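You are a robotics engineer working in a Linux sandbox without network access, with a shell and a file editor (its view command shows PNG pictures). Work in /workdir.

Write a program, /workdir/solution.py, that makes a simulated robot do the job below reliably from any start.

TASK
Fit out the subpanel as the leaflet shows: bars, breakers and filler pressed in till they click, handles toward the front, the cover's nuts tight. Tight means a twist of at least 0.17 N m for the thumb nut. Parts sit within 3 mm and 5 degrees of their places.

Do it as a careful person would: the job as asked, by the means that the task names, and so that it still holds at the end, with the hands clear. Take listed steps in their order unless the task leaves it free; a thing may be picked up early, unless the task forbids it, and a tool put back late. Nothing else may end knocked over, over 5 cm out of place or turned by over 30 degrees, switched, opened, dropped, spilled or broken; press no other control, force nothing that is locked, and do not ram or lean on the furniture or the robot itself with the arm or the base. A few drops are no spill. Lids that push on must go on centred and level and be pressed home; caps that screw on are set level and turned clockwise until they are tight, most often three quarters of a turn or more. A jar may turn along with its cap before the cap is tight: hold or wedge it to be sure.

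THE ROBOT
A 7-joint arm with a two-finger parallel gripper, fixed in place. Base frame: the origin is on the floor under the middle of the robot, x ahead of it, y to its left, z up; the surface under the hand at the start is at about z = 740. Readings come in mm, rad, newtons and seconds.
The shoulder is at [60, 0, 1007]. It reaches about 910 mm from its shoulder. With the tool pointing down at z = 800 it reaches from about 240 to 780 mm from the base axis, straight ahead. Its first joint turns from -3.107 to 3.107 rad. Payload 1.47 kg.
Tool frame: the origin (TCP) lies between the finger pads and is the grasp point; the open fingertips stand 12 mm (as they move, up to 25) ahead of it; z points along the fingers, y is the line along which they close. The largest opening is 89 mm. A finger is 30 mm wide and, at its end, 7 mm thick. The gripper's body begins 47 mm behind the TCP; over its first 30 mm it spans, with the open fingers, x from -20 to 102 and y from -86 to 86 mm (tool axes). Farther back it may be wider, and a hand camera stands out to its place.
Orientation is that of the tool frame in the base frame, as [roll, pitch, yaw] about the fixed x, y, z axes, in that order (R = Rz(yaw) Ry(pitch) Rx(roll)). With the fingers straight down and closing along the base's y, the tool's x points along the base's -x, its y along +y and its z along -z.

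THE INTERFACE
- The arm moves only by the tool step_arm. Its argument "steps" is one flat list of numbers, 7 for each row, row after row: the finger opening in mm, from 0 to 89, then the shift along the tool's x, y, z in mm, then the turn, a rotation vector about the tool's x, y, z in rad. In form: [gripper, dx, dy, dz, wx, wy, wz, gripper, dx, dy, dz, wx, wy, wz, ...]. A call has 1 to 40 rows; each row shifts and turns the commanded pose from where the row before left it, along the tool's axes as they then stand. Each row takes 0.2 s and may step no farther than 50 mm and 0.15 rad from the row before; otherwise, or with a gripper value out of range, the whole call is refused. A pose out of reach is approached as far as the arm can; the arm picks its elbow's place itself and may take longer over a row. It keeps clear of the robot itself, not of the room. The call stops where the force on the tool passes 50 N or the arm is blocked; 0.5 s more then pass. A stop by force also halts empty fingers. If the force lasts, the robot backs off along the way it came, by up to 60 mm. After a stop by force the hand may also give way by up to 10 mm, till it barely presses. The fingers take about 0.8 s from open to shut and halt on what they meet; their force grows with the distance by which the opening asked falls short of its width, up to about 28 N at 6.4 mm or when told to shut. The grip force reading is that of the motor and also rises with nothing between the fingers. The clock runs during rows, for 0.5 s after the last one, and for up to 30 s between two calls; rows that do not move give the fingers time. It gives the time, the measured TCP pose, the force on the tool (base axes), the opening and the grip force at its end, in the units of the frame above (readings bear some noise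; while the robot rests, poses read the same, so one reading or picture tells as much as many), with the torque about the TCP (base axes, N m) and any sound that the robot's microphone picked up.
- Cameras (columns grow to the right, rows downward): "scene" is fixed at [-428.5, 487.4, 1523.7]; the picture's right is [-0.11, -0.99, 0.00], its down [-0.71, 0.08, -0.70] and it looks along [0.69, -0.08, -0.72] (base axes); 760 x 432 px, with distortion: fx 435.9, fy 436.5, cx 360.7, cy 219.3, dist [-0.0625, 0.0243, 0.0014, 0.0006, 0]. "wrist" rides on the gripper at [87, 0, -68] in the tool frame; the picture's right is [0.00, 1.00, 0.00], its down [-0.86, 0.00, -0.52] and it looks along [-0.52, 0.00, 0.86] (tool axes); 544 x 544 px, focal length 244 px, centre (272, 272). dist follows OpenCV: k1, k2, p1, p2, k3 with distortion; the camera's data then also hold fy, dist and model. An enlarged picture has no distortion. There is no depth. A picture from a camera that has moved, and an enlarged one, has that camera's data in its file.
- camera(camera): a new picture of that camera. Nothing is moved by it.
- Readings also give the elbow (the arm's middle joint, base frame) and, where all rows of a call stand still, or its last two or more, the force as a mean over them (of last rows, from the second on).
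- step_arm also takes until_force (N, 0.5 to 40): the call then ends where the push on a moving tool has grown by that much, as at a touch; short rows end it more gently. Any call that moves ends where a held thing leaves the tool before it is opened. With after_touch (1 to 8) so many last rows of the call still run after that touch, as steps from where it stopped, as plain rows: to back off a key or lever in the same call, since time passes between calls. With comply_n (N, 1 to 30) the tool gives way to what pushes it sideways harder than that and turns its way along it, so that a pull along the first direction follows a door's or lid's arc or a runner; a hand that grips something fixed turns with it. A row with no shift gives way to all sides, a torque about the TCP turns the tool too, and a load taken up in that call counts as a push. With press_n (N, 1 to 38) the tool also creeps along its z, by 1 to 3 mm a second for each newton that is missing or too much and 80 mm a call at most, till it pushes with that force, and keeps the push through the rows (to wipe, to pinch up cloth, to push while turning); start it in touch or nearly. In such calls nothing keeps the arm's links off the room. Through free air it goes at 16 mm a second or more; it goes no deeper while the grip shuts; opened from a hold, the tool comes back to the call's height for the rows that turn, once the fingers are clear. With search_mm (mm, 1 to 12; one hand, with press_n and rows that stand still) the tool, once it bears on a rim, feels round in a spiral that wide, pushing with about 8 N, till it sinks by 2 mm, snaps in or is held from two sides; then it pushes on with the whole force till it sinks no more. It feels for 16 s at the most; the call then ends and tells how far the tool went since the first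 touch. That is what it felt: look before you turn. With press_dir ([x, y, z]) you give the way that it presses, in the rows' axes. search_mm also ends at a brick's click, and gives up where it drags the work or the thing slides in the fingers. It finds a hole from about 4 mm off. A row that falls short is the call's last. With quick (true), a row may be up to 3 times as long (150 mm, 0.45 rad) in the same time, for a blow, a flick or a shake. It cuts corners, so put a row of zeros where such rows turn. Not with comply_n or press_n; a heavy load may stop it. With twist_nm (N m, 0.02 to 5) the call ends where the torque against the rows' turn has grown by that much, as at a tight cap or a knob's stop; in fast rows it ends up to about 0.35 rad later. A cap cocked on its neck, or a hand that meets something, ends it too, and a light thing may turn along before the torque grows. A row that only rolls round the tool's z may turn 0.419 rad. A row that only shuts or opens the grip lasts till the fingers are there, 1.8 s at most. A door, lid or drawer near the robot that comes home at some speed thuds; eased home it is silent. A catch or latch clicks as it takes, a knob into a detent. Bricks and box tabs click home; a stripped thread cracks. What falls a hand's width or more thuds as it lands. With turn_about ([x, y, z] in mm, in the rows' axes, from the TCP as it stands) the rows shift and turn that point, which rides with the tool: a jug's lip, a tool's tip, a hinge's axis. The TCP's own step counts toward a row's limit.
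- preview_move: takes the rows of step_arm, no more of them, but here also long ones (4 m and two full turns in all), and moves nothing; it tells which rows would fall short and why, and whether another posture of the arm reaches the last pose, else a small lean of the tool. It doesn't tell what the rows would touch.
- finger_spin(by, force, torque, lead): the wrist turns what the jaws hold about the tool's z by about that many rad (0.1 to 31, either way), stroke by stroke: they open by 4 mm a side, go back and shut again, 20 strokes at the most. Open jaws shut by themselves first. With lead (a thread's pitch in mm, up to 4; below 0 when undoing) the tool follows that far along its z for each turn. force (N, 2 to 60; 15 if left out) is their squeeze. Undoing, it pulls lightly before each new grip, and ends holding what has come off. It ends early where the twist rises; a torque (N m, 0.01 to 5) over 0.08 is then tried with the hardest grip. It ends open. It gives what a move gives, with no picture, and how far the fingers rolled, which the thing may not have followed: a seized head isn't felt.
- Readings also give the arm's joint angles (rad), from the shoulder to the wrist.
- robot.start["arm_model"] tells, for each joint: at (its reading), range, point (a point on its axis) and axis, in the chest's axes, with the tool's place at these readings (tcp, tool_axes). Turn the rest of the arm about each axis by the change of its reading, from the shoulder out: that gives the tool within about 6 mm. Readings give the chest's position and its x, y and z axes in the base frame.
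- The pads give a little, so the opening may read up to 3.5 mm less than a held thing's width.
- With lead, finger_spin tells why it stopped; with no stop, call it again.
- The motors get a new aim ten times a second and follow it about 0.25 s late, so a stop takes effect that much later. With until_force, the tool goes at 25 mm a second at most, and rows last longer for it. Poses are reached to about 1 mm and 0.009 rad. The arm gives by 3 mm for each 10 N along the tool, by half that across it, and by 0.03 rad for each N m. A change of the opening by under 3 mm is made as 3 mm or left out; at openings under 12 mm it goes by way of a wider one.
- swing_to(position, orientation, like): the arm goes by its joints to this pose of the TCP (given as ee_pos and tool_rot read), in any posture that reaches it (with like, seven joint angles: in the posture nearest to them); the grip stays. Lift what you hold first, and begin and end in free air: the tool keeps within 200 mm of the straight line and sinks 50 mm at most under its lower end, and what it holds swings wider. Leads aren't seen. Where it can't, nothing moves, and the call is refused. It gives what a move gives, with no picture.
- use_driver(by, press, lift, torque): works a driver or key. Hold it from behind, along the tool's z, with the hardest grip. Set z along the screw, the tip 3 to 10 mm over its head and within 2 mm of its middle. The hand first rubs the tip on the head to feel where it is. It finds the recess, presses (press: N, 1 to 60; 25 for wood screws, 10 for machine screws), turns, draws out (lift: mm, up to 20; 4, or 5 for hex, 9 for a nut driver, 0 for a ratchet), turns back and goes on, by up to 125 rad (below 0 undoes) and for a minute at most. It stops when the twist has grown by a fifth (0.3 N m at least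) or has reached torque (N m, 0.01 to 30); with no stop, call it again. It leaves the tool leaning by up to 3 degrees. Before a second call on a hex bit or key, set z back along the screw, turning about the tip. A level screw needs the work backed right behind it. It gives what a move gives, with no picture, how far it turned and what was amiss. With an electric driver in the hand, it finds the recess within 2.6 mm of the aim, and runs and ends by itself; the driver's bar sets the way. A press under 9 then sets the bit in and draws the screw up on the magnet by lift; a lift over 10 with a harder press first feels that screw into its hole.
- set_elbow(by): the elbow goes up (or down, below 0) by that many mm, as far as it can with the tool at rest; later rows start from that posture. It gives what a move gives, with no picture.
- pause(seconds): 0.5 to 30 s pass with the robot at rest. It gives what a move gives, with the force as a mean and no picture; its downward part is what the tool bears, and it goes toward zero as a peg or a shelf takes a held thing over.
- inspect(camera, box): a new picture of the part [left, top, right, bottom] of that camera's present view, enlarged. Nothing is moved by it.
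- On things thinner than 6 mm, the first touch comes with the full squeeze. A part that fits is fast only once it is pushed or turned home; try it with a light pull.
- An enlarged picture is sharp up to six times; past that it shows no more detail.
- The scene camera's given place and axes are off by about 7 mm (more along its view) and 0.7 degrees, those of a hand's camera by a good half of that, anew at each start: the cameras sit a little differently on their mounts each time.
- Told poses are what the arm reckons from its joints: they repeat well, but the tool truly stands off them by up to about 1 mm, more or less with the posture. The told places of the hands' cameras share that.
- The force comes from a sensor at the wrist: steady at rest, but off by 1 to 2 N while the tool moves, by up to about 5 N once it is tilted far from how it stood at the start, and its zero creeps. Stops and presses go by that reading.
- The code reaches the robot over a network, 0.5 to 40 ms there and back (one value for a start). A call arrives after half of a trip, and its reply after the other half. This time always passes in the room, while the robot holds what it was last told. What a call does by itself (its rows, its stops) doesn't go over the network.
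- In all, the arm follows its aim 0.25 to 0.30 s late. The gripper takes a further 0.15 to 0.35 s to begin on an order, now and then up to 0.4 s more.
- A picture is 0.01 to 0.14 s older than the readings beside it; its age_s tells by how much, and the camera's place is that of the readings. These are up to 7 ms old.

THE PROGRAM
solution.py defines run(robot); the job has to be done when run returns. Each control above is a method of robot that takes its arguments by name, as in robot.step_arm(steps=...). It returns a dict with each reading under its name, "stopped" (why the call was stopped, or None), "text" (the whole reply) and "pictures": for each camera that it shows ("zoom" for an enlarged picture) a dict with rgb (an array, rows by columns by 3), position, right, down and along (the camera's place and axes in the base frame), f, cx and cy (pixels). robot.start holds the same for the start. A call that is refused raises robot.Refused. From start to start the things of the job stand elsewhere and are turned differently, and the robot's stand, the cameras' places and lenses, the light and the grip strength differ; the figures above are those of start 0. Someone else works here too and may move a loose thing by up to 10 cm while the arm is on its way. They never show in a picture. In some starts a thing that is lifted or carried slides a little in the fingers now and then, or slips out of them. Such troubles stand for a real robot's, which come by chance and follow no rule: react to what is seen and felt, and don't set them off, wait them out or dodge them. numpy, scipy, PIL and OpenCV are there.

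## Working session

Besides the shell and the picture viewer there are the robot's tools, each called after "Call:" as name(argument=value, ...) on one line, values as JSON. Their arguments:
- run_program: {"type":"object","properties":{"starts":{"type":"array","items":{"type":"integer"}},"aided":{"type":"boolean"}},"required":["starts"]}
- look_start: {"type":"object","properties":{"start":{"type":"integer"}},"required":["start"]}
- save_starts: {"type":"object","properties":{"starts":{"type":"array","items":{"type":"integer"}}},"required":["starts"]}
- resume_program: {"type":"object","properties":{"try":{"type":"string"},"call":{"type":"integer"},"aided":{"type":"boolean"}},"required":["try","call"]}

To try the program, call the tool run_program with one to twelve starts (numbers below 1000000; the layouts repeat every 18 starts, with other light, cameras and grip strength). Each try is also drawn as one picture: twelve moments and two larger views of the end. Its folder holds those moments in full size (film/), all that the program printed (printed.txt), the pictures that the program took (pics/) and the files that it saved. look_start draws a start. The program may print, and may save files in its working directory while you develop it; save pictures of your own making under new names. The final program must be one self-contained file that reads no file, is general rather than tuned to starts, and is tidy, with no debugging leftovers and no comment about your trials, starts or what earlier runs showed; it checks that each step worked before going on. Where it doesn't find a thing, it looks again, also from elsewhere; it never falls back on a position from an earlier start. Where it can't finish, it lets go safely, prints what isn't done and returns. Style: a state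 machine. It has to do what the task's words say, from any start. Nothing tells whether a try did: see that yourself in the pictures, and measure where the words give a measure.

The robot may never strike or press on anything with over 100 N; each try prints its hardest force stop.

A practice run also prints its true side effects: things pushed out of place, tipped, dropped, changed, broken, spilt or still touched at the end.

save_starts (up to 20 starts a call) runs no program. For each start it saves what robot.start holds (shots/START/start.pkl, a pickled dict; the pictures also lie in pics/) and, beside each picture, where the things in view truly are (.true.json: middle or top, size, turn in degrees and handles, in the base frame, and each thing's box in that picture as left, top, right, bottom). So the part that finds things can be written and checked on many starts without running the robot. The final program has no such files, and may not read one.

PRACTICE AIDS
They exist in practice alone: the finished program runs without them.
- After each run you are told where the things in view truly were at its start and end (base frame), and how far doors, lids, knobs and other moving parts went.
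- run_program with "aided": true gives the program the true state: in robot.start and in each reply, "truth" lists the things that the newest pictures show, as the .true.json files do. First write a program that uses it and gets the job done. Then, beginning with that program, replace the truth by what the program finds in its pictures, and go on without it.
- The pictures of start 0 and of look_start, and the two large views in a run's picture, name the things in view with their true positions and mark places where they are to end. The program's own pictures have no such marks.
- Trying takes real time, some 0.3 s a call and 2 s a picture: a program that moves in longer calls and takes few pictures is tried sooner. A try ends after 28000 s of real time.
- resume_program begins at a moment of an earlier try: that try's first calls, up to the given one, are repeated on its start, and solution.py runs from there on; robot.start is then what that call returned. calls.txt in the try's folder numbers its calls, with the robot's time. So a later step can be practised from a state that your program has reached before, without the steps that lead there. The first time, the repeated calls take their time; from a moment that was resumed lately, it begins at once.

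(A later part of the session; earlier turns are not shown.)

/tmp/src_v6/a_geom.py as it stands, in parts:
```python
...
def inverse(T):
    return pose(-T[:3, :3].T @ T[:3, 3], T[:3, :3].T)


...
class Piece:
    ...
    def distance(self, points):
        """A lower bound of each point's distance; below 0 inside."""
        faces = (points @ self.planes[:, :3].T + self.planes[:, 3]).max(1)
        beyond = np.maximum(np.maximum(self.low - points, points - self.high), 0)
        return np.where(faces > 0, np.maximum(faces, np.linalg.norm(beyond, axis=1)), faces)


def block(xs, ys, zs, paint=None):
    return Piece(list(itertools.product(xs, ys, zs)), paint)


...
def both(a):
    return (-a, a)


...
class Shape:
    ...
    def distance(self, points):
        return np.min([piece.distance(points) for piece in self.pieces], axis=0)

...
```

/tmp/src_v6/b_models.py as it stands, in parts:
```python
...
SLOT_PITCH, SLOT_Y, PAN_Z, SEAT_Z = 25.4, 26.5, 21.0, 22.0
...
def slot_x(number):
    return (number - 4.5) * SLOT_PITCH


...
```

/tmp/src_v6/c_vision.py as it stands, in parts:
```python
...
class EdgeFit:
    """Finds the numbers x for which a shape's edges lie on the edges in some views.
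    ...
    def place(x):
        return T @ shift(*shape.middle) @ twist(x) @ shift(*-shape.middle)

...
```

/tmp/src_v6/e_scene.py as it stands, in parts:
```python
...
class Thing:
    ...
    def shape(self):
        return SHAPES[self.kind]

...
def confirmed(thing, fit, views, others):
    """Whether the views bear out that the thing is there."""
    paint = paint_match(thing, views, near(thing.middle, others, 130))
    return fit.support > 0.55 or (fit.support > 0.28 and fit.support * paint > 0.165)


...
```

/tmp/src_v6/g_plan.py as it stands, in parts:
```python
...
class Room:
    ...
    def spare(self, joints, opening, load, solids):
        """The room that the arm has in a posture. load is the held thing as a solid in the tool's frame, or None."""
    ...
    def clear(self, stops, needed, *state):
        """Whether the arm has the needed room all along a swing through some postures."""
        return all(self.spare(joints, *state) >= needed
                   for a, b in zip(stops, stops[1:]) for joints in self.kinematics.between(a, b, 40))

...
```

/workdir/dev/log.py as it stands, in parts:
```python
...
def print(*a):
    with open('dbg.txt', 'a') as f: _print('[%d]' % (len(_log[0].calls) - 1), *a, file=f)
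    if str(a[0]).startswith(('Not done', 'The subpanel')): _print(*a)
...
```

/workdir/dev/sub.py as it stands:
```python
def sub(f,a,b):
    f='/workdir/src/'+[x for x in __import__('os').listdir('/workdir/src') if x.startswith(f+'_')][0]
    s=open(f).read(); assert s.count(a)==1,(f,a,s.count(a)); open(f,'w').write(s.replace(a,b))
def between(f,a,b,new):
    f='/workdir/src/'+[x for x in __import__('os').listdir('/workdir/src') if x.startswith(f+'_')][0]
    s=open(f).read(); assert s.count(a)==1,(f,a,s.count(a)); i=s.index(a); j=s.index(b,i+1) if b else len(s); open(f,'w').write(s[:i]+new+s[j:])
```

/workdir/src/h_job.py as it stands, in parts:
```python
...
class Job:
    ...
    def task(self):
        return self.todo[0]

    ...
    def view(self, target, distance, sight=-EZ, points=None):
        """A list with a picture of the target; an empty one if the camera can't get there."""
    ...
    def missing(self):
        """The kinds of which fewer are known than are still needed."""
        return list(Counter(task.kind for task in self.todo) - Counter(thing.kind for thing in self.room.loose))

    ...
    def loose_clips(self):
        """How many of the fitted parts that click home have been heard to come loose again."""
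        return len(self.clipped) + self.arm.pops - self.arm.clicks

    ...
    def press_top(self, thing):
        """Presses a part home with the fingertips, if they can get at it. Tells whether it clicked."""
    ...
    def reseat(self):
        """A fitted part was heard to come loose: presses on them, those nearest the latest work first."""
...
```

```bash
cd /workdir; cat src/e_scene.py src/f_seek.py
```

```text
# ---------------------------------------------------------------- finding the parts

@dataclass(eq=False)
class Thing:
    kind: str
    pose: np.ndarray

    @property
    def shape(self):
        return SHAPES[self.kind]

    @property
    def solid(self):
        return self.shape, self.pose

    @property
    def middle(self):
        return apply(self.pose, self.shape.middle)

    @property
    def upright(self):
        return turns(self.pose[2, 2]) == 0

    def rests_at(self, height):
        """Whether the thing lies squarely on a level surface at this height."""
        return np.abs(self.pose[2, :3]).max() > 0.9999 and abs(lowest(*self.solid) - height) < 3.5


def turns(cosine):
    """How many quarter turns it takes to stand a thing up, by the cosine of its tilt."""
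    return int(round(1 - cosine))


def rested(kind, rotation, height=0.0):
    """The pose of a thing so turned, with its middle over the origin and its lowest point at height."""
    middle = apply(rotation, SHAPES[kind].middle)
    return moved(rotation, (-middle[0], -middle[1], height - lowest(SHAPES[kind], rotation)))


def rests(kind):
    """The ways in which a thing lies, leaving out its twins."""
    if kind == 'panel cover':
        return [rested(kind, np.eye(4), height) for height in (COVER_STAND, 0)]
    tips = [np.zeros(3)]
    if 'breaker' in kind:
        tips += [EY * np.pi / 2]
    if kind == 'terminal bar':
        tips += [EX * np.pi / 2]
    return [rested(kind, turn(tip)) for tip in tips]


def family(kind):
    """The kinds that have the same shape as this one."""
    return [other for other, shape in SHAPES.items() if np.allclose(shape.high, SHAPES[kind].high)]


def twins(thing):
    """The thing, and the same thing the other way round, which fills the same room."""
    if thing.kind in ('thumb nut', 'filler plate'):
        return [thing]
    middle = thing.shape.pieces[0].corners.mean(0)
    half_turn = shift(*middle) @ turn((EY if thing.kind == 'terminal bar' else EZ) * np.pi) @ shift(*-middle)
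    return [thing, Thing(thing.kind, thing.pose @ half_turn)]


def near(middle, solids, distance):
    """The solids whose surface may come within a distance of a point."""
    return [(shape, T) for shape, T in solids
            if shape.distance(apply(inverse(T), middle)[None])[0] < distance]


def glimpses(thing, points, normals, views, others):
    """For each view, how well it shows each of some points on a thing, and their colours."""
    for view in views:
        sight = apply(inverse(thing.pose), view.camera[:3, 3]) - points
        distance = np.linalg.norm(sight, axis=1)
        weights = np.maximum((sight * normals).sum(1) / distance - 0.2, 0) * view.f / distance
        weights[weights > 0] *= view.shows(*thing.solid, points[weights > 0], others)
        colours = sample(view.colours, view.project(apply(thing.pose, points))[None])[0]
        colours[:, 0] += SHADE * (1 - normals @ thing.pose[2, :3])
        yield weights, colours


def paint_match(thing, views, others):
    """How well the thing's paints show where they should, from 0 to 1."""
    scores = []
    for paint, (points, normals) in thing.shape.swatches.items():
        total, weight = 0.5, 2.0
        for weights, colours in glimpses(thing, points, normals, views, others):
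            total, weight = total + weights @ PAINTS[paint](*colours.T), weight + weights.sum()
        scores.append(total / weight)
    return float(np.mean(scores))


def screw_match(bar, views, others):
    """How well a bar's top shows the even beat of its screws, from 0 to 1."""
    xs = np.arange(-35.5, 36)
    points = np.array([(x, y, 18.2) for x in xs for y in both(1.5)])
    wave = np.exp(2j * np.pi * points[:, 0] / SCREW_PITCH)
    total, weight = 0.01, 0.02
    for weights, colours in glimpses(bar, points, np.tile(EZ, (len(points), 1)), views, others):
        if np.mean(weights > 0) > 0.9:
            ripple = colours - ndimage.uniform_filter1d(colours, 24, axis=0)
            beat = np.linalg.norm(wave @ ripple) / len(wave)
            total, weight = total + weights.mean() * ramp(beat, 0.01, 0.035), weight + weights.mean()
    return total / weight


def likeness(thing, views, others):
    return (screw_match if thing.kind == 'terminal bar' else paint_match)(thing, views, others)


def identify(guess, kinds, views, others, reach=5.0):
    """Which of some kinds fills the room of a guess, and which way round; with its edges' fit."""
    others = near(guess.middle, others, 130)
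    for reach in (reach, 2.5):
        options = [twin for kind in kinds for twin in twins(Thing(kind, guess.pose))]
        guess = max(options, key=lambda thing: likeness(thing, views, others))
        guess.pose, fit = fit_resting(*guess.solid, views, others, reach)
    return guess, fit


def confirmed(thing, fit, views, others):
    """Whether the views bear out that the thing is there."""
    paint = paint_match(thing, views, near(thing.middle, others, 130))
    return fit.support > 0.55 or (fit.support > 0.28 and fit.support * paint > 0.165)


def has_gone(thing, views, others):
    """Whether the views have the thing's place in sight, but not the thing."""
    fit = fit_resting(*thing.solid, views, near(thing.middle, others, 130), 4.0)[1]
    if fit.support < 0.33: print('   other', thing.kind, round(fit.support, 2), round(fit.seen))  #dbg
    return fit.seen > 25 and fit.support < 0.2


def surroundings(thing, margin=12):
    """Points round a thing, for a picture of it."""
    shape = thing.shape
    return apply(thing.pose, list(itertools.product(*zip(shape.low - margin, shape.high + margin))))


class BenchMap:
    """Where some views show bare bench, as a raster in the panel frame."""

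    CELL, XS, YS = 2.5, (-620, 720), (-330, 340)

    def __init__(self, panel, views):
        self.panel, self.views = panel, views
        self.local = plan_grid(np.eye(4), self.XS, self.YS, self.CELL)
        self.bare = self.bare_at(3.0)

    def bare_at(self, height):
        """How freely the views see the bench through each cell of a level plane."""
        pixels = [view.project(apply(self.panel, self.local + EZ * height)) for view in self.views]
        seen = np.array([sample(np.float32(~view.hand_mask(6)), p) > 0.99 for view, p in zip(self.views, pixels)])
        wood = np.array([sample(view.wood, p) for view, p in zip(self.views, pixels)]) * seen
        return np.float32(0.65 * wood.max(0) + 0.35 * wood.sum(0) / np.maximum(seen.sum(0), 1))

    def footprint(self, shape, T):
        """The cells under a shape at T."""
        cells = np.zeros(self.bare.shape, np.uint8)
        for piece in shape.pieces:
            corners = (apply(inverse(self.panel) @ T, piece.corners)[:, :2] - (self.XS[0], self.YS[0])) / self.CELL
            cv2.fillConvexPoly(cells, cv2.convexHull(np.int32(corners * 8)), 1, shift=3)
        return cells > 0

    def matches(self, shape, rest, most=12):
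        """Poses at which the shape's footprint is covered and has bare bench round it."""
        half = int(shape.radius / self.CELL) + 4
        best, yaws = np.full(self.bare.shape, -1.0), np.zeros(self.bare.shape)
        padded = np.pad(self.bare_at(apply(rest, shape.pieces[0].corners)[:, 2].max()), half)
        for yaw in np.arange(0, 360, 6) * DEG:
            inside = np.zeros((2 * half + 1,) * 2, np.uint8)
            for piece in shape.pieces:
                corners = apply(turn(EZ * yaw) @ rest, piece.corners)[:, :2] / self.CELL + half
                cv2.fillConvexPoly(inside, cv2.convexHull(np.int32(np.round(corners * 8))), 1, shift=3)
            ring = cv2.dilate(inside, np.ones((5, 5), np.uint8)) - inside
            inside = cv2.erode(inside, cv2.getStructuringElement(cv2.MORPH_CROSS, (3, 3)))
            score = cv2.matchTemplate(padded, np.float32(ring / ring.sum() - inside / inside.sum()), cv2.TM_CCORR)
            yaws[score > best] = yaw
            best = np.maximum(best, score)
        rows, columns = np.nonzero((best == ndimage.maximum_filter(best, 9)) & (best > 0.4))
        return [(best[i], self.panel @ flat(*self.local[i], yaws[i]) @ rest)
                for i in sorted(zip(rows, columns), key=lambda i: -best[i])[:most]]

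    def bench(self, solids):
        """The cells of the bench, and those that some solids account for."""
        known = np.any([ndimage.binary_dilation(self.footprint(*solid), iterations=4) for solid in solids], axis=0)
        return ndimage.binary_closing((self.bare > 0.6) | known, np.ones((3, 3)), iterations=6), known

    def depths(self, cells):
        """How far each cell lies within a region."""
        return cv2.distanceTransform(np.uint8(np.pad(cells, 1)), cv2.DIST_L2, 3)[1:-1, 1:-1] * self.CELL

    def clearings(self, solids):
        """Points of the bench, each with its distance from what is neither bare nor a solid, and from the edge."""
        bench = self.bench(solids)[0]
        widths, inland = self.depths(bench & ~self.leftovers(solids)), self.depths(ndimage.binary_fill_holes(bench))
        return (apply(self.panel, self.local[::6, ::6].reshape(-1, 3)),
                widths[::6, ::6].ravel(), inland[::6, ::6].ravel())

    def leftovers(self, solids):
        """The cells of the bench that are neither bare nor accounted for."""
        bench, known = self.bench(solids)
        return ndimage.binary_opening(ndimage.binary_fill_holes(bench) & ~known & (self.bare < 0.4), np.ones((3, 3)))

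    def oddities(self, solids):
        """The middle of each patch of leftovers."""
        labels, count = ndimage.label(self.leftovers(solids))
        return [apply(self.panel, self.local[labels == label].mean(0)) for label in range(1, count + 1)]

    def boards(self):
        """The boards that lean behind the work, each as a wedge that is sure to hold it."""
        x, y = self.local[..., 0], self.local[..., 1]
        covered = ndimage.binary_fill_holes((self.bare < 0.5) & (y > 118) & (y < 290))
        labels, count = ndimage.label(ndimage.binary_opening(covered, np.ones((7, 7))))
        wedges = []
        for cells in (labels == label for label in range(1, count + 1)):
            columns = np.flatnonzero(cells[(y[:, 0] > 235) & (y[:, 0] < 260)].any(0))
            if len(columns) * self.CELL < 120:
                continue
            front = np.c_[x[0, columns], y[cells[:, columns].argmax(0), 0]]
            lines = [np.polyfit(*front[[i, i + len(front) // 3]].T, 1) for i in range(0, len(front) // 2, 3)]
            slope, height = max(lines, key=lambda line: (abs(np.polyval(line, front[:, 0]) - front[:, 1]) < 4).sum())
            if abs(slope) < 0.5:
                left, right = front[[0, -1], 0]
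                wedges.append((board_shape((right - left) * np.hypot(1, slope)),
                               self.panel @ flat(left, height + slope * left, 0, np.arctan(slope))))
        return wedges


def silhouette_gain(solid, views, explained):
    """How much more than bare bench the shape would account for in the views, in mm^2."""
    gain = 0.0
    for view, done in zip(views, explained):
        fresh = (view.draw(view.blank(), solid[1], solid[0]) > 0) & (done == 0)
        distance = apply(inverse(view.camera), solid[1][:3, 3])[2]
        gain += (1 - 2 * view.wood[fresh]).sum() * (distance / view.f) ** 2
    return gain


def find_things(bench, wanted, fixed):
    """As many of the wanted kinds as the map's views show, among fixed solids."""
    wanted, found, views = list(wanted), [], bench.views
    explained = [np.uint8(view.hand_mask()) for view in views]
    for view, done in zip(views, explained):
        for shape, T in fixed:
            view.draw(done, T, shape)
    guesses = [(Thing(kind, T), score) for kind in dict.fromkeys(family(kind)[0] for kind in wanted)
               for rest in rests(kind) for score, T in bench.matches(SHAPES[kind], rest)]
    guesses.sort(key=lambda guess: -guess[1] ** 2 * silhouette_gain(guess[0].solid, views, explained))
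    taken = np.any([bench.footprint(*solid) for solid in fixed], axis=0)
    for guess, _ in guesses:
        if not set(family(guess.kind)) & set(wanted) or taken[bench.footprint(*guess.solid)].mean() > 0.25:
            continue
        closest = sorted(views, key=lambda view: np.linalg.norm(view.camera[:3, 3] - guess.middle))[:5]
        others = fixed + [thing.solid for thing in found]
        thing, fit = identify(guess, family(guess.kind), closest, others, 10 if guess.kind == 'panel cover' else 5)
        ok = thing.kind in wanted and confirmed(thing, fit, closest, others)
        DEBUG.append((thing, ok, _, fit.support, paint_match(thing, closest, others), [round(float((screw_match if 'bar' in thing.kind else paint_match)(Thing(k, t.pose), closest, others)), 2) for k in family(thing.kind) for t in twins(thing)]))  #dbg
        if ok:
            found.append(thing)
            wanted.remove(thing.kind)
            taken |= bench.footprint(*thing.solid)
    return found
DEBUG = []  #dbg


# ---------------------------------------------------------------- finding a part that lies anyhow

SURE, LIKELY = 0.18, 0.08   # scores of a thing that is sought


class Clue:
    """What a view shows that the known solids, or an earlier view from the same place, don't account for."""

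    HEADINGS = np.arange(8) * np.pi / 8

    def __init__(self, view, solids, before=None):
        self.view = view
        known = view.blank()
        for shape, T in solids:
            view.draw(known, T, shape)
        free = ~view.hand_mask(3) & (cv2.dilate(known, np.ones((5, 5), np.uint8)) == 0)
        if before is None:
            strange, old = 1 - view.wood, [view.blank()] * len(self.HEADINGS)
        else:
            logs = self.aligned(before)
            change = np.maximum(view.logs - cv2.dilate(logs, np.ones((3, 3))), cv2.erode(logs, np.ones((3, 3))) - view.logs)
            strange = ramp(change.max(2), 0.03, 0.15) * (1 - view.wood)
            old = [cv2.dilate(np.uint8(edges), np.ones((5, 5), np.uint8)) for edges in self.edges(logs, 0.7, 0.45)]
        self.strange = np.float32(np.pad((1.5 * strange - 0.5) * free, 1)[:-2, :-2])
        free &= cv2.dilate(np.float32(strange), np.ones((7, 7))) > 0.4
        self.distances = np.array([cv2.distanceTransform(np.uint8(~(edges & free & (gone == 0))), cv2.DIST_L2, 3)
                                   for edges, gone in zip(self.edges(view.logs, 1.0, 0.3), old)]).clip(0, 1e3)
        self.distances[:, 0, 0] = 1e3

    def aligned(self, before):
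        """The earlier picture, shifted and brightened to match."""
        view = self.view
        middle = apply(view.camera, EZ * (view.camera[2, 3] - BENCH_Z - 35) / -view.camera[2, 2])
        square = middle + rectangle(both(80), both(80), 0)
        warp = cv2.getPerspectiveTransform(*(np.float32(v.project(square)) for v in (before, view)))
        logs = cv2.warpPerspective(before.logs, warp, tuple(view.size), borderMode=cv2.BORDER_REPLICATE)
        return logs + np.median(view.logs - logs, axis=(0, 1))

    def edges(self, logs, threshold, tolerance):
        """For each heading, the pixels with an edge that runs about that way and stands out of the grain."""
        logs = cv2.GaussianBlur(logs, (0, 0), 1.0)
        dx, dy = (cv2.Sobel(logs, cv2.CV_32F, *order) * 1000 for order in ((1, 0), (0, 1)))
        grain = max(35, np.median(np.hypot(dx, dy).max(2)))
        found = cv2.Canny(np.int16(dx), np.int16(dy), 2 * threshold * grain, 4 * threshold * grain, L2gradient=True) > 0
        angle = np.arctan2(-2 * (dx * dy).sum(2), (dy ** 2 - dx ** 2).sum(2)) / 2
        return [found & (np.cos(2 * (angle - way)) > np.cos(2 * tolerance)) for way in self.HEADINGS]

    def cells(self, local):
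        """The rows and columns of points in the camera's frame; 0, 0 for those out of the picture."""
        pixels = self.view.pixels(local)
        column, row = np.moveaxis(np.int32(pixels + 0.5) * self.view.inside(pixels)[..., None], -1, 0)
        return row, column

    def merit(self, shape, rotations, middles, width):
        """How well each of many poses of a shape explains the clue, if its edges may be a width off."""
        to_camera = inverse(self.view.camera)
        R, t = np.float32(to_camera[:3, :3] @ rotations).swapaxes(1, 2), np.float32(apply(to_camera, middles))[:, None]
        i, inner = shape.sparse
        points, tangents, left, right = (np.float32(v) @ R for v in (
            shape.points[i] - shape.middle, shape.tangents[i], shape.left[i], shape.right[i]))
        points += t
        points[..., 2] = np.maximum(points[..., 2], 40)
        a, b = (np.einsum('nki,nki->nk', points, normals) < 0 for normals in (left, right))
        along = tangents[..., :2] - points[..., :2] * (tangents[..., 2:] / points[..., 2:])
        ways = np.int32(np.arctan2(along[..., 1], along[..., 0]) * 8 / np.pi + 16.5) % 8
        miss = self.distances[(ways, *self.cells(points))] * points[..., 2] / (self.view.f * width)
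        weights = np.where(a & b, 0.6, a | b) * np.minimum(np.hypot(along[..., 0], along[..., 1]), 1.3)
        edges = (weights * (1 / (1 + miss ** 2) - 0.1)).mean(1)
        return 2 * edges + 0.3 * self.strange[self.cells(np.float32(inner) @ R + t)].mean(1)


def likely_poses(shape, clues, centre, reach, floor, random, count=12000):
    """Random rotations, and middles round a centre where the clues suggest a thing of this size; or None."""
    cell = 4.0
    grid = np.stack(np.meshgrid(steps(reach, cell), steps(reach, cell), np.arange(0, 120, cell), indexing='ij'), -1)
    grid += (*centre[:2], floor)
    if shape is SHAPES['panel cover']:
        angles = np.c_[random.uniform(-np.pi, np.pi, 4 * count), random.normal(size=(4 * count, 2)) * 0.15]
        return Rotation.from_euler('zyx', angles).as_matrix(), random.choice(grid.reshape(-1, 3), 4 * count)
    seen = np.sort([clue.strange[clue.cells(apply(inverse(clue.view.camera), grid))] for clue in clues], axis=0)
    volume = ndimage.gaussian_filter(seen[:-1].mean(0), min(shape.radius, 50) / cell / 4, mode='constant')
    if volume.max() < 0.2:
        return None
    best = np.argsort(-volume.ravel())[:int(min(shape.radius, 60) ** 2 / 2)]
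    return Rotation.random(count, random_state=random).as_matrix(), random.choice(grid.reshape(-1, 3)[best], count)


def search_poses(shape, clues, rotations, middles, floor, random):
    """Distinct poses that explain the clues, the best first: many random ones climb, and ever fewer are kept."""
    def merits(rotations, middles, width):
        sunk = floor - (rotations[:, 2] @ (shape.corners - shape.middle).T).min(1) - middles[:, 2]
        return sum(clue.merit(shape, rotations, middles, width) for clue in clues) - ramp(sunk, 3, 30)

    for width, keep, rounds in ((7, 2000, 12), (4.5, 600, 30), (3, 200, 50), (1.8, 80, 80)):
        merit = merits(rotations, middles, width)
        best = np.argsort(-merit)[:keep]
        rotations, middles, merit = rotations[best], middles[best], merit[best]
        for _ in range(rounds):
            change = random.normal(size=(keep, 6)) * width * random.uniform(0.15, 1, (keep, 1))
            turned = Rotation.from_rotvec(change[:, 3:] * 1.5 / min(shape.radius, 80)).as_matrix() @ rotations
            shifted = middles + change[:, :3] * 0.7
            tried = merits(turned, shifted, width)
            better = tried > merit
            rotations[better], middles[better], merit[better] = turned[better], shifted[better], tried[better]
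    found = []
    for i in np.argsort(-merit):
        T = pose(middles[i], rotations[i]) @ shift(*-shape.middle)
        if all(np.abs(apply(T, shape.corners) - apply(other, shape.corners)).max() > 7 for other in found):
            found.append(T)
    return found


def squared(thing, floor):
    """The thing, set squarely on the bench if it lies nearly so. A nut's spin is chosen so that its y is level."""
    R = thing.pose[:3, :3]
    if thing.kind == 'thumb nut':
        R = R @ turn(EZ * heading(R[2]))[:3, :3]
    T = pose(thing.middle, R) @ shift(*-thing.shape.middle)
    axis = max([*R.T, *-R.T], key=lambda axis: axis[2])
    square = pose(thing.middle, turn(np.cross(axis, EZ))[:3, :3] @ R) @ shift(*-thing.shape.middle)
    height = lowest(thing.shape, square) - floor
    if axis[2] > np.cos(np.arctan(2.5 / thing.shape.radius)) and abs(height) < 2:
        T = moved(square, -EZ * height)
    return Thing(thing.kind, T)


def seek(kinds, clues, centre, reach, floor, solids, random):
    """The thing of one of some kinds that lies anyhow within reach of a centre and explains the clues best:
    a score, and the thing or None."""
    views, found = [clue.view for clue in clues], [(0.0, None)]
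    for kind in kinds:
        shape = SHAPES[kind]
        guesses = likely_poses(shape, clues, centre, reach, floor, random) if len(clues) > 1 else None
        for T in search_poses(shape, clues, *guesses, floor, random)[:10] if guesses else []:
            others = near(apply(T, shape.middle), solids, 130)
            thing = max(twins(Thing(kind, T)), key=lambda twin: likeness(twin, views, others))
            thing.pose, fit = fit_free(*thing.solid, views, others)
            merit = np.mean([clue.merit(shape, thing.pose[None, :3, :3], thing.middle[None], 1.8) for clue in clues])
            found.append((fit.support * merit * (0.3 + likeness(thing, views, others)), thing))
    SEEN[:] = sorted(found, key=lambda f: -f[0]); print('  seek', kinds, [(round(s, 2), t.middle.round(), t.pose[2, :3].round(2)) for s, t in SEEN[:3] if t][:2])  #dbg
    score, thing = max(found, key=lambda option: option[0])
    return score, thing and squared(thing, floor)
SEEN = []  #dbg
```

```bash
cd /workdir; sed -n '1,96p;178,470p' src/g_plan.py
```

```text
# ---------------------------------------------------------------- room to move

LIFT = 100.0
INLAND = 130.0      # from this far within the edge of the bench, what falls stays on it
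LEANS = (-72 * DEG, 32 * DEG)


def above(hand, height):
    """The hand drawn back as steeply as its fingers can slide off what is between them."""
    return moved(hand, way_up(hand[:3, 1]) * height)


class Room:
    """What stands where, and where that leaves room for the arm."""

    def __init__(self, kinematics):
        self.kinematics = kinematics
        self.floor = BENCH_Z
        self.fixed, self.boards, self.stand, self.loose = [], [], [], []

    def solids(self, without=None):
        return self.fixed + self.boards + self.stand + [thing.solid for thing in self.loose if thing is not without]

    def hand_spare(self, T, opening, solids, rise=0.0):
        """The room that the hand has beyond its margins, at T and on its way up; below 0 if too little."""
        fingers, up = finger_shape(round(opening)), way_up(T[:3, 1])
        spare = min(lowest(fingers, T) - self.floor, lowest(PALM, T) - self.floor - 5)
        spare = 25.0 if spare >= 0 else spare - 2
        for (shape, margin), solid in itertools.product(((PALM, 6.0), (fingers, 2.0)), solids):
            if spare > -8:
                spare = min(spare, gap((shape, T), solid, up, rise) - margin)
        return spare

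    def grip_spare(self, move, solids):
        """The room that the hand has as it goes in open, and as it comes out shut."""
        shut = finger_shape(round(move.width)), move.thing.pose @ move.hold
        return min([self.hand_spare(move.hand, move.opening, solids, LIFT)]
                   + [gap(shut, solid, EZ, LIFT) - 0.5 for solid in solids])

    def arm_spare(self, centres, radii, solids):
        distances = [shape.distance(apply(inverse(T), centres)) for shape, T in solids
                     if (np.linalg.norm(centres - apply(T, shape.middle), axis=1) - radii).min() < shape.radius + 35]
        return (np.min([centres[:, 2] - self.floor] + distances, axis=0) - radii).min() - 8

    def posture(self, T, opening, solids, rise=0.0, spare=0.0):
        """The joints at rise above T, if the arm can go straight down from there with room to spare."""
        if self.hand_spare(T, opening, solids, rise) < spare:
            return None
        joints = self.kinematics.solve(T)
        if joints is None or self.arm_spare(*self.kinematics.balls(joints)[1:], solids) < spare:
            return None
        return self.kinematics.solve(above(T, rise), joints)

    def spare(self, joints, opening, load, solids):
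        """The room that the arm has in a posture. load is the held thing as a solid in the tool's frame, or None."""
        T, centres, radii = self.kinematics.balls(joints)
        found = [self.hand_spare(T, opening, solids), self.arm_spare(centres, radii, solids)]
        if load:
            found += [gap((load[0], T @ load[1]), solid) - 3 for solid in solids]
            found += [lowest(load[0], T @ load[1]) - self.floor - 10]
        return min(found)

    def clear(self, stops, needed, *state):
        """Whether the arm has the needed room all along a swing through some postures."""
        return all(self.spare(joints, *state) >= needed
                   for a, b in zip(stops, stops[1:]) for joints in self.kinematics.between(a, b, 40))

    def route(self, start, goal, *state):
        """The postures by way of which the arm swings clear from start to goal."""
        def raised(joints, by):
            return np.r_[joints[0], max(joints[1] - by, Kinematics.LOW[1]), joints[2:]]

        needed = min(10, self.spare(start, *state) - 1, self.spare(goal, *state) - 1)
        options = [[]]
        for by in (0.12, 0.3, 0.55):
            options += [[raised((start + goal) / 2, by)], [raised(start, by), raised(goal, by)]]
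        for vias in options:
            if self.clear([start, *vias, goal], needed, *state):
                return vias
        raise NoWay('there is no clear way for the arm')

    def viewpoints(self, target, distance, sight=-EZ):
        """Poses and joints from which the camera sees the target along about that line of sight."""
        outward = heading(target - self.kinematics.shoulder)
        options = []
        for swivel, lean, extra in itertools.product(steps(150, 30) * DEG, (0, -15, -31, -48, -62), (0, 70)):
            T = aiming(target, distance + extra, level(outward + swivel), lean * DEG)
            miss = np.linalg.norm((T @ CAMERA)[:3, 2] - sight)
            options.append((miss + 0.1 * abs(swivel) + 0.002 * abs(lean) + 0.002 * extra, T))
        for _, T in sorted(options, key=lambda option: option[0]):
            joints = self.posture(T, OPEN, self.solids(), spare=20)
            if joints is not None and joints[1] > -0.7 and joints[5] > 0.2:
                yield T, joints


@dataclass
class Move:
    """One trip of a thing in the fingers."""
    thing: Thing
    hold: np.ndarray            # the hand's pose in the thing's frame
    width: float
    opening: float
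    goal: np.ndarray = None     # the thing's pose when the fingers open
    rest: np.ndarray = None     # its pose after that, if it is set down on the bench
    in_place: bool = False      # whether it already sits in its seat
    skew: tuple = (0,) * 6      # how far off the hold the hand goes in; shutting the fingers brings the thing in line

    @property
    def hand(self):
        return self.thing.pose @ self.hold @ twist(self.skew)


def pinch(tips, side, width, lean=0.0):
    """The hand's pose with its fingertips at a point."""
    T = leaning(side, lean)
    return moved(T, tips - T[:3, 2] * tip_reach(width))


def pad_cover(hold, width, face):
    """How well the finger pads cover a convex face, from 0 to 1; 0 if the patch is too small to hold by."""
    face = cv2.convexHull(np.float32(apply(inverse(hold), face)[:, [0, 2]]))
    tip = tip_reach(width)
    area = cv2.intersectConvexConvex(face, np.float32(rectangle(both(15), (tip - 30, tip), 0)[:, :2]))[0]
    return area / np.prod(np.minimum(cv2.minAreaRect(face)[1], 28)) if area > 40 else 0.0


def stable_ups(kind, line):
    """The directions in a thing, square to a line, that may point up when it is set down."""
    ups = [EZ]
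    if 'breaker' in kind:
        ups += [EX, -EX, EY, -EY]
    if kind == 'terminal bar':
        ups += [EY, -EY]
    if kind == 'thumb nut':
        ups += [np.cross(line, EZ), np.cross(EZ, line), -EZ]
    return [up for up in ups if up.any() and abs(up @ line) < 0.1]


@dataclass
class Pinch:
    """A way in which the fingers can close on a thing, and the rest in which they may set it down."""
    thing: Thing
    face: np.ndarray
    width: float
    middle: np.ndarray
    levelled: np.ndarray        # turns the thing so that the fingers close along y and can come straight down
    swing: float                # the turn about y from there to the rest

    @cached_property
    def rest(self):
        return rested(self.thing.kind, turn(EY * self.swing) @ self.levelled)

    def turned(self, short):
        """The swing, less a share of the angle from which the thing still topples into its rest."""
        shape = self.thing.shape
        topple = np.arctan2(np.ptp(apply(self.rest, shape.corners)[:, 0]) / 2, apply(self.rest, shape.middle)[2])
        return self.swing - np.sign(self.swing) * short * topple

    def move(self, lean, along, depth, short=0.0):
        tips = apply(self.levelled, self.middle) + EX * along + leaning(EX, lean)[:3, 2] * depth
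        goal = rested(self.thing.kind, turn(EY * self.turned(short)) @ self.levelled) if short else self.rest
        return Move(self.thing, inverse(self.levelled) @ pinch(tips, EX, self.width, lean), self.width, OPEN,
                    goal, self.rest)


def pinches(thing, tipping):
    """The pinches that set a thing down about as it lies, or else tipped toward upright."""
    lines = [s * axis for axis in np.eye(3) for s in both(1)]
    if thing.kind == 'thumb nut':
        lines = [level(angle) for angle in np.arange(16) * np.pi / 8] + [EZ, -EZ]
    for line, i in itertools.product(lines, HANDLING[thing.kind].pieces):
        corners = thing.shape.pieces[i].corners
        depths = corners @ line
        if abs(thing.pose[2, :3] @ line) > 0.75 or np.ptp(depths) > OPEN - 8:
            continue
        face = corners[depths > depths.max() - 1.6]
        middle = (face.min(0) + face.max(0)) / 2
        middle += line * (depths.max() - np.ptp(depths) / 2 - middle @ line)
        up = thing.pose[:3, :3].T @ way_up(thing.pose[:3, :3] @ line)
        side, ups = np.cross(line, up), stable_ups(thing.kind, line)
        if tipping:
            ups = [u for u in ups if turns(u[2]) < turns(thing.pose[2, 2])]
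        else:
            ups = [u for u in ups if u @ up > 0.45][:1] or [up]
        for u in ups:
            yield Pinch(thing, face, np.ptp(depths), middle, pose(rotation=[side, line, up]),
                        -np.arctan2(u @ side, u @ up))


TIGHT = []  #dbg
class Planner:
    """Chooses the next move for a thing: into its seat, upright, or to where there is room for that."""

    def __init__(self, room, panel, random):
        self.room, self.panel, self.random, self.clearings = room, panel, random, None
        self.failures = []          # poses of the hand at which taking a thing went wrong

    def plan(self, thing, task):
        solids = self.room.solids(thing)
        astray = not thing.rests_at(self.room.floor) and thing.kind != 'panel cover'
        move = not astray and self.fitting(thing, task, solids)
        if move or thing.kind == 'panel cover':
            return move

        def fits(later):
            return not later.upright or later.kind != task.kind or self.fitting(later, task, solids, 5)

        def flippable(later):
            return any(self.room.posture(later.pose @ flip.hold, flip.opening, solids, LIFT, 5) is not None
                       for flip in flips)

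        move = self.moving(thing, fits, True)
        if not move and (astray or thing.upright):
            move = self.moving(thing, fits)
        elif not move:
            flips = (flip for flip in self.grips(thing, True, []) if self.setting_down([flip], fits))
            flips = list(itertools.islice(flips, 8))
            move = self.moving(thing, flippable)
        if not move and astray:
            move = self.setting_down(self.tight_grips(thing), fits)
        if lowest(*thing.solid) > self.room.floor + 10:
            return move
        for other in sorted(self.room.loose, key=lambda other: gap(other.solid, thing.solid)):
            if not move and other is not thing and other.kind != 'panel cover' and gap(other.solid, thing.solid) < 80:
                move = self.moving(other, lambda later: gap(later.solid, thing.solid) > 150)
        return move or self.setting_down(self.tight_grips(thing), lambda later: True)

    def failed(self, hand):
        """How often a grip like this one has gone wrong."""
        return sum(np.abs((hand - other)[:3] * (25, 25, 25, 1)).max() < 6 for other in self.failures)

    def fitting(self, thing, task, solids, spare=0):
        """The move that takes an upright thing to its seat, or None."""
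        if not thing.upright:
            return None
        how = HANDLING[thing.kind]
        options = []
        for side, lean in itertools.product(np.multiply(how.sides, DEG), np.multiply(how.leans, DEG)):
            hold = pinch(how.tips + EX * task.aside + EZ * 15 * np.sin(abs(lean)), level(side), how.width, lean)
            hand = thing.pose @ hold
            options.append((min(12, self.room.hand_spare(hand, how.opening, solids, LIFT)) - 100 * abs(lean)
                            + hand[:3, 0] @ self.room.kinematics.outward(thing.middle), hold))
        for _, hold in sorted(options, key=lambda option: -option[0]):
            hand = thing.pose @ hold
            if self.failed(hand) > 1 or self.room.posture(hand, how.opening, solids, LIFT, spare) is None:
                continue
            goals = [self.panel @ flat(*task.seat, yaw * DEG) for yaw in how.yaws]
            for goal in sorted(goals, key=lambda T: -(T @ hold)[:3, 0] @ self.room.kinematics.outward(T[:3, 3])):
                if self.room.posture(goal @ hold, how.release, self.room.boards, LIFT) is not None:
                    return Move(thing, hold, how.width, how.opening, goal)
        return None

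    def grips(self, thing, tipping, solids):
        """Moves that set a thing down about as it lies, or else tipped toward upright; the best first,
        with their goal and rest given over the origin. A tipped thing may be let go short of its rest."""
        found = []
        for grip in pinches(thing, tipping):
            offset = np.ptp(apply(grip.levelled, grip.face)[:, 0]) / 2
            alongs = [0] + [s * (offset + beyond) for beyond in (-18, 2, 10) for s in both(1) if offset > 20]
            variants = [(0, 0), (0.3, 0), (0.55, 0)] if tipping else [(0, along) for along in alongs]
            for lean, (short, along) in itertools.product(np.arange(-70, 31, 5 if tipping else 10) * DEG, variants):
                if LEANS[0] < lean + grip.turned(short) < LEANS[1]:
                    cover, move = max((self.cleared(grip.move(lean, along, depth, short), grip.face, solids)
                                       for depth in (12, 0, -10)), key=lambda option: option[0])
                    if cover > 0.24:
                        cost = (0.5 * short + 0.3 * abs(lean) + 0.2 * abs(lean + grip.turned(short))
                                + 0.015 * abs(along) + 0.3 * abs(move.hand[2, 1]) + 0.5 * self.failed(move.hand))
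                        found.append((cover + 0.01 * (move.opening - move.width) - cost, move))
        return [move for _, move in sorted(found, key=lambda option: -option[0])]

    def tight_grips(self, thing):
        """Like grips, for a thing in a tight place: random grips are jiggled till they fit as well as can be."""
        solids = near(thing.middle, self.room.solids(thing), 220)

        def rated(grip, x):
            lean, along, depth, slack, aside, roll, yaw = x
            move = grip.move(lean, along, depth)
            move.opening = round(min(OPEN, grip.width + np.clip(slack, 4, 16)))
            aside = np.clip(aside, *both((move.opening - grip.width - 3) / 2))
            move.skew = (0, aside, 0, np.clip(roll, -0.15, 0.15), 0, np.clip(yaw, -0.15, 0.15))
            cover, fingers = pad_cover(move.hold, grip.width, grip.face), finger_shape(round(grip.width) + 4)
            if cover < 0.2 or not LEANS[0] < lean + grip.swing < LEANS[1]:
                return -99, -99, move, grip, x
            itself = (thing.shape, np.eye(4))
            spare = min(self.room.grip_spare(move, solids), self.room.kinematics.reach_spare(move.hand) / 2 - 2,
                        4 * (gap((fingers, move.hold), itself, grip.levelled[2, :3], LIFT) - 1.5),
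                        gap((PALM, move.hold), itself) - 5, lowest(fingers, move.goal @ move.hold) - 1,
                        gap((finger_shape(move.opening), move.hand), thing.solid, way_up(move.hand[:3, 1]), LIFT) - 2.3)
            merit = min(spare, 1) + 5 * min(cover, 0.6) - abs(lean) - 4 * np.hypot(*move.skew[3::2])
            return merit - 2 * self.failed(move.hand), spare, move, grip, x

        spread = np.array([0.4, 16, 8, 4, 1.5, 0.05, 0.05])
        options = [rated(grip, self.random.normal((0, 0, 0, 9, 0, 0, 0), spread))
                   for grip in pinches(thing, False) for _ in range(200)]
        for keep, step in ((24, 0.35), (10, 0.2), (5, 0.08)):
            options = sorted(options, key=lambda option: -option[0])[:keep]
            for i, _ in itertools.product(range(len(options)), range(1200 // keep)):
                change = self.random.normal(0, spread * step) * (self.random.random(7) < 0.5)
                options[i] = max(options[i], rated(options[i][3], options[i][4] + change), key=lambda o: o[0])
        TIGHT[:] = sorted(options, key=lambda option: -option[0])  #dbg
        return [move for _, spare, move, *_ in sorted(options, key=lambda option: -option[0])
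                if spare > -1.8 and self.room.posture(move.hand, move.opening, solids, LIFT, -1.8) is not None]

    def cleared(self, move, face, solids):
        """How well the pads cover a face, and the move, once the hand is drawn back clear of the bench at both
        ends of the move, of the thing's ledges and of other solids."""
        thing, hold, shut = move.thing, move.hold, finger_shape(round(move.width))
        solids = near(thing.middle, solids, 260)
        for T, floor in ((thing.pose, self.room.floor + 1.5), (move.goal, 0.5)) * 2:
            lack = max(floor - lowest(shut, T @ hold), floor + 5 - lowest(PALM, T @ hold))
            hold = moved(hold, T[2, :3] * max(lack, 0))
        up = thing.pose[:3, :3].T @ way_up((thing.pose @ hold)[:3, 1])
        while (cover := pad_cover(hold, move.width, face)) > 0.24:
            if gap((finger_shape(round(move.width) + 4), hold), (thing.shape, np.eye(4)), up, LIFT) > 1.2:
                for opening in np.minimum(OPEN, move.width + np.array([14, 8])):
                    drawn = replace(move, hold=hold, opening=opening)
                    if self.room.grip_spare(drawn, solids) >= 0 and gap((PALM, hold), (thing.shape, np.eye(4))) > 4:
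                        return cover, drawn
            hold = moved(hold, up * 2)
        return 0.0, move

    def moving(self, thing, good, tipping=False):
        """A move that sets a thing down in a good place; or None."""
        solids = self.room.solids(thing)
        moves = (move for move in self.grips(thing, tipping, solids)
                 if self.room.posture(move.hand, move.opening, solids, LIFT) is not None)
        return self.setting_down(list(itertools.islice(moves, 12)), good)

    def setting_down(self, moves, good):
        """The first of some moves of one thing for which there is a good place on the bench, or None."""
        if not moves:
            return None
        thing, kinematics = moves[0].thing, self.room.kinematics
        solids = self.room.solids(thing)
        spots = self.spots(thing, solids)

        @lru_cache(maxsize=None)
        def places(i):
            start, options = kinematics.solve(moves[i].hand), []
            for (cost, spot), yaw in itertools.product(spots, np.arange(0, 360, 30) * DEG):
                place = flat(*spot[:2], self.room.floor, heading(self.panel[:3, 0]) + yaw)
                joints = kinematics.solve(place @ moves[i].goal @ moves[i].hold)
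                if joints is not None:
                    options.append((cost + kinematics.effort(joints if start is None else start, joints), place))
            return [place for _, place in sorted(options, key=lambda option: option[0])]

        for spare, (i, move) in itertools.product((12, 0), enumerate(moves)):
            for place in places(i):
                if self.room.posture(place @ move.goal @ move.hold, move.opening, solids, LIFT, spare) is None:
                    continue
                if good(Thing(thing.kind, place @ move.rest)):
                    return replace(move, goal=place @ move.goal, rest=place @ move.rest)
        return None

    def spots(self, thing, solids):
        """Free points of the bench within easy reach and well away from its edge, each with a cost, the best first.
        The way there should not cross the work."""
        points, widths, inland = self.clearings
        distances = np.min([shape.distance(apply(inverse(T), points + EZ * 6)) for shape, T in solids], axis=0)
        free = np.minimum(distances, widths) - thing.shape.radius
        reach = np.linalg.norm((points - self.room.kinematics.shoulder)[:, :2], axis=1)
        ways = np.linspace(points, (*thing.middle[:2], self.room.floor), 12) + EZ * 6
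        crossing = sum(np.mean([shape.distance(apply(inverse(T), way)) < 0 for way in ways], axis=0)
                       for shape, T in self.room.fixed[:1] + self.room.stand)
        cost = (np.abs(reach - 480) / 100 + np.linalg.norm(points - thing.middle, axis=1) / 300
                - np.minimum(free, 60) / 25 + 4 * crossing + 3 * ramp(inland, INLAND, 40))
        usable = np.flatnonzero((free > 8) & (reach > 280) & (reach < 660))
        chosen = []
        for i in usable[np.argsort(cost[usable])]:
            if len(chosen) < 14 and all(np.linalg.norm(points[i] - other) > 55 for _, other in chosen):
                chosen.append((cost[i], points[i]))
        return chosen

    def inland_shift(self, joints, middle, *burden):
        """The clear, level shift that takes a held thing farthest from the bench's edge, if it is near that."""
        points, _, inland = self.clearings
        kinematics = self.room.kinematics
        T = kinematics.chain(joints)[0]
        shifts = (points - middle) * (1, 1, 0)
        lengths = np.linalg.norm(shifts, axis=1)
        gains = np.minimum(inland, INLAND) - inland[lengths.argmin()] - 0.3 * lengths
        needed = min(5, self.room.spare(joints, *burden))
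        for i in sorted(np.flatnonzero((gains > 10) & (lengths < 100)), key=lambda i: -gains[i]):
            goal = kinematics.solve(moved(T, shifts[i]), joints)
            if goal is not None and self.room.clear([joints, goal], needed, *burden) and \
                    self.room.spare(goal, *burden) >= needed:
                return shifts[i]
```

```bash
cd /workdir; grep -l Traceback runs/*/printed.txt; for f in $(grep -l Traceback runs/*/printed.txt); do tail -3 $f | head -2; done; python - <<'E'
import sys; sys.path.insert(0,'dev')
from sub import sub, between
sub('a','''it within reach if need be, takes it, measures how it sits in the fingers, and presses it in
till it clicks (or, for a nut, runs it down till it is tight).
''','''it within reach if need be, takes it, and presses it in till it clicks (or, for a nut, runs it
down till it is tight). It looks at each fitted part before it goes on. After a slip or a miss
it looks over the bench anew, and seeks what is missing.
''')
sub('a','''        free = np.flatnonzero((self.distance(self.points + self.outward + 0.5 * self.left + 0.5 * self.right) > 0.2) & self.solid)
''','''        beside = self.points + self.outward + (self.left + self.right) / 2
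        free = np.flatnonzero((self.distance(beside) > 0.2) & self.solid)
''')
sub('b','''    pieces += [block(slot_x(n) + np.array(both(1)), ys, (PAN_Z, 31)) for n in range(1, 9) for ys in ((-5, 7.5), (34, 55))]
''','''    pieces += [block(slot_x(n) + np.array(both(1)), ys, (PAN_Z, 31))
               for n in range(1, 9) for ys in ((-5, 7.5), (34, 55))]
''')
sub('c','''    fit = EdgeFit(shape, views, lambda x, view: inverse(view.camera) @ place(x), [3] * 3 + [4 / shape.radius] * 3, others)
''','''    spread = [3] * 3 + [4 / shape.radius] * 3
    fit = EdgeFit(shape, views, lambda x, view: inverse(view.camera) @ place(x), spread, others)
''')
sub('d','''        return np.linspace(start, goal, int(np.abs(goal - start) @ (800, 700, 400, 550, 300, 350, 240) / step) + 3)[1:-1]
''','''        way = np.abs(goal - start) @ (800, 700, 400, 550, 300, 350, 240)
        return np.linspace(start, goal, int(way / step) + 3)[1:-1]
''')
sub('d','''        self.clicks = self.pops = 0     # how often a part was heard to click home, and to come loose
        self.width = None           # of the thing in the fingers
''','''        self.clicks = self.pops = 0     # how often a part was heard to click home, and to come loose
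        self.width = None               # of the thing in the fingers
''')
between('e','        ok = thing.kind in wanted','            found.append(thing)','        if thing.kind in wanted and confirmed(thing, fit, closest, others):\n')
sub('e','DEBUG = []  #dbg\n','')
sub('f','''            change = np.maximum(view.logs - cv2.dilate(logs, np.ones((3, 3))), cv2.erode(logs, np.ones((3, 3))) - view.logs)
''','''            brightest, darkest = cv2.dilate(logs, np.ones((3, 3))), cv2.erode(logs, np.ones((3, 3)))
            change = np.maximum(view.logs - brightest, darkest - view.logs)
''')
sub('g','''            if goal is not None and self.room.clear([joints, goal], needed, *burden) and \\
                    self.room.spare(goal, *burden) >= needed:
                return shifts[i]
''','''            if (goal is not None and self.room.spare(goal, *burden) >= needed
                    and self.room.clear([joints, goal], needed, *burden)):
                return shifts[i]
        return None
''')
sub('h','''        latest = self.thing.middle
        for thing in sorted(self.clipped, key=lambda thing: (thing is self.thing, np.linalg.norm(thing.middle - latest))):
''','''        latest = self.thing
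        for thing in sorted(self.clipped, key=lambda part: (part is latest, np.linalg.norm(part.middle - latest.middle))):
''')
E
cat build.sh; cat src/[a-y]_*.py | grep -v '#dbg' > /tmp/final.py; awk 'length>120{print FILENAME":"FNR": "length": "$0}' /tmp/final.py; python -m pyflakes /tmp/final.py 2>&1 | head; python - <<'E'
import ast,re
s=open('/tmp/final.py').read(); t=ast.parse(s)
names=[n.name for n in ast.walk(t) if isinstance(n,(ast.FunctionDef,ast.ClassDef))]+[x.id for n in t.body if isinstance(n,ast.Assign) for y in n.targets for x in ast.walk(y) if isinstance(x,ast.Name)]
print([n for n in set(names) if len(re.findall(r'\b'+n+r'\b',s))<2])
E
```

```text
runs/012_start1/printed.txt
runs/028_start24/printed.txt
runs/028_start31/printed.txt
<run_path>.Setback: swing_to was refused: it found no way there; nothing moved

TypeError: 'NoneType' object is not subscriptable

TypeError: 'NoneType' object is not subscriptable

#!/bin/bash
# build.sh [extra files]: concatenates the modules into solution.py
cd /workdir; cat src/[a-y]_*.py "$@" > solution.py; python -m py_compile solution.py && wc -l solution.py
/tmp/final.py:2283: 122:         for thing in sorted(self.clipped, key=lambda part: (part is latest, np.linalg.norm(part.middle - latest.middle))):
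python3.13: No module named pyflakes
[]
```

```bash
cd /workdir; python - <<'E'
import sys; sys.path.insert(0,'dev')
from sub import sub, between
between('h','    def reseat(self):','    # ---- states: when things go wrong','''    def reseat(self):
        """A fitted part was heard to come loose: presses on them, those nearest the latest work first."""
        latest = self.thing.middle
        for thing in sorted(self.clipped, key=lambda part: np.linalg.norm(part.middle - latest) or np.inf):
            if self.loose_clips() > 0:
                print('  reseat', thing.kind, self.loose_clips())  #dbg
                self.press_top(thing)
        self.left_loose += max(self.loose_clips(), 0)
        return self.choose

''')
sub('h','''        self.clipped = []                           # the fitted parts that have clicked home
''','''        self.clipped = []                           # the fitted parts that have clicked home
        self.left_loose = 0                         # how many of them came loose and would not click again
''')
sub('h','''        """How many of the fitted parts that click home have been heard to come loose again."""
        return len(self.clipped) + self.arm.pops - self.arm.clicks
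''','''        """How many fitted parts have been heard to come loose, and are yet to be pressed home again."""
        return len(self.clipped) + self.arm.pops - self.arm.clicks - self.left_loose
''')
sub('h','''            print(f'Setback in letting go: {setback}')
        print('Not done: ' + ', '.join(task.name for task in self.todo))

    def finish(self):
        print('The subpanel is fitted out.')
''','''            print(f'Setback in letting go: {setback}')
        return self.finish

    def finish(self):
        undone = [task.name for task in self.todo]
        if self.left_loose or self.loose_clips() > 0:
            undone.append('a part that came loose and has not clicked home again')
        print('Not done: ' + ', '.join(undone) if undone else 'The subpanel is fitted out.')
''')
E
./build.sh dev/log.py
```

```text
2408 solution.py
```

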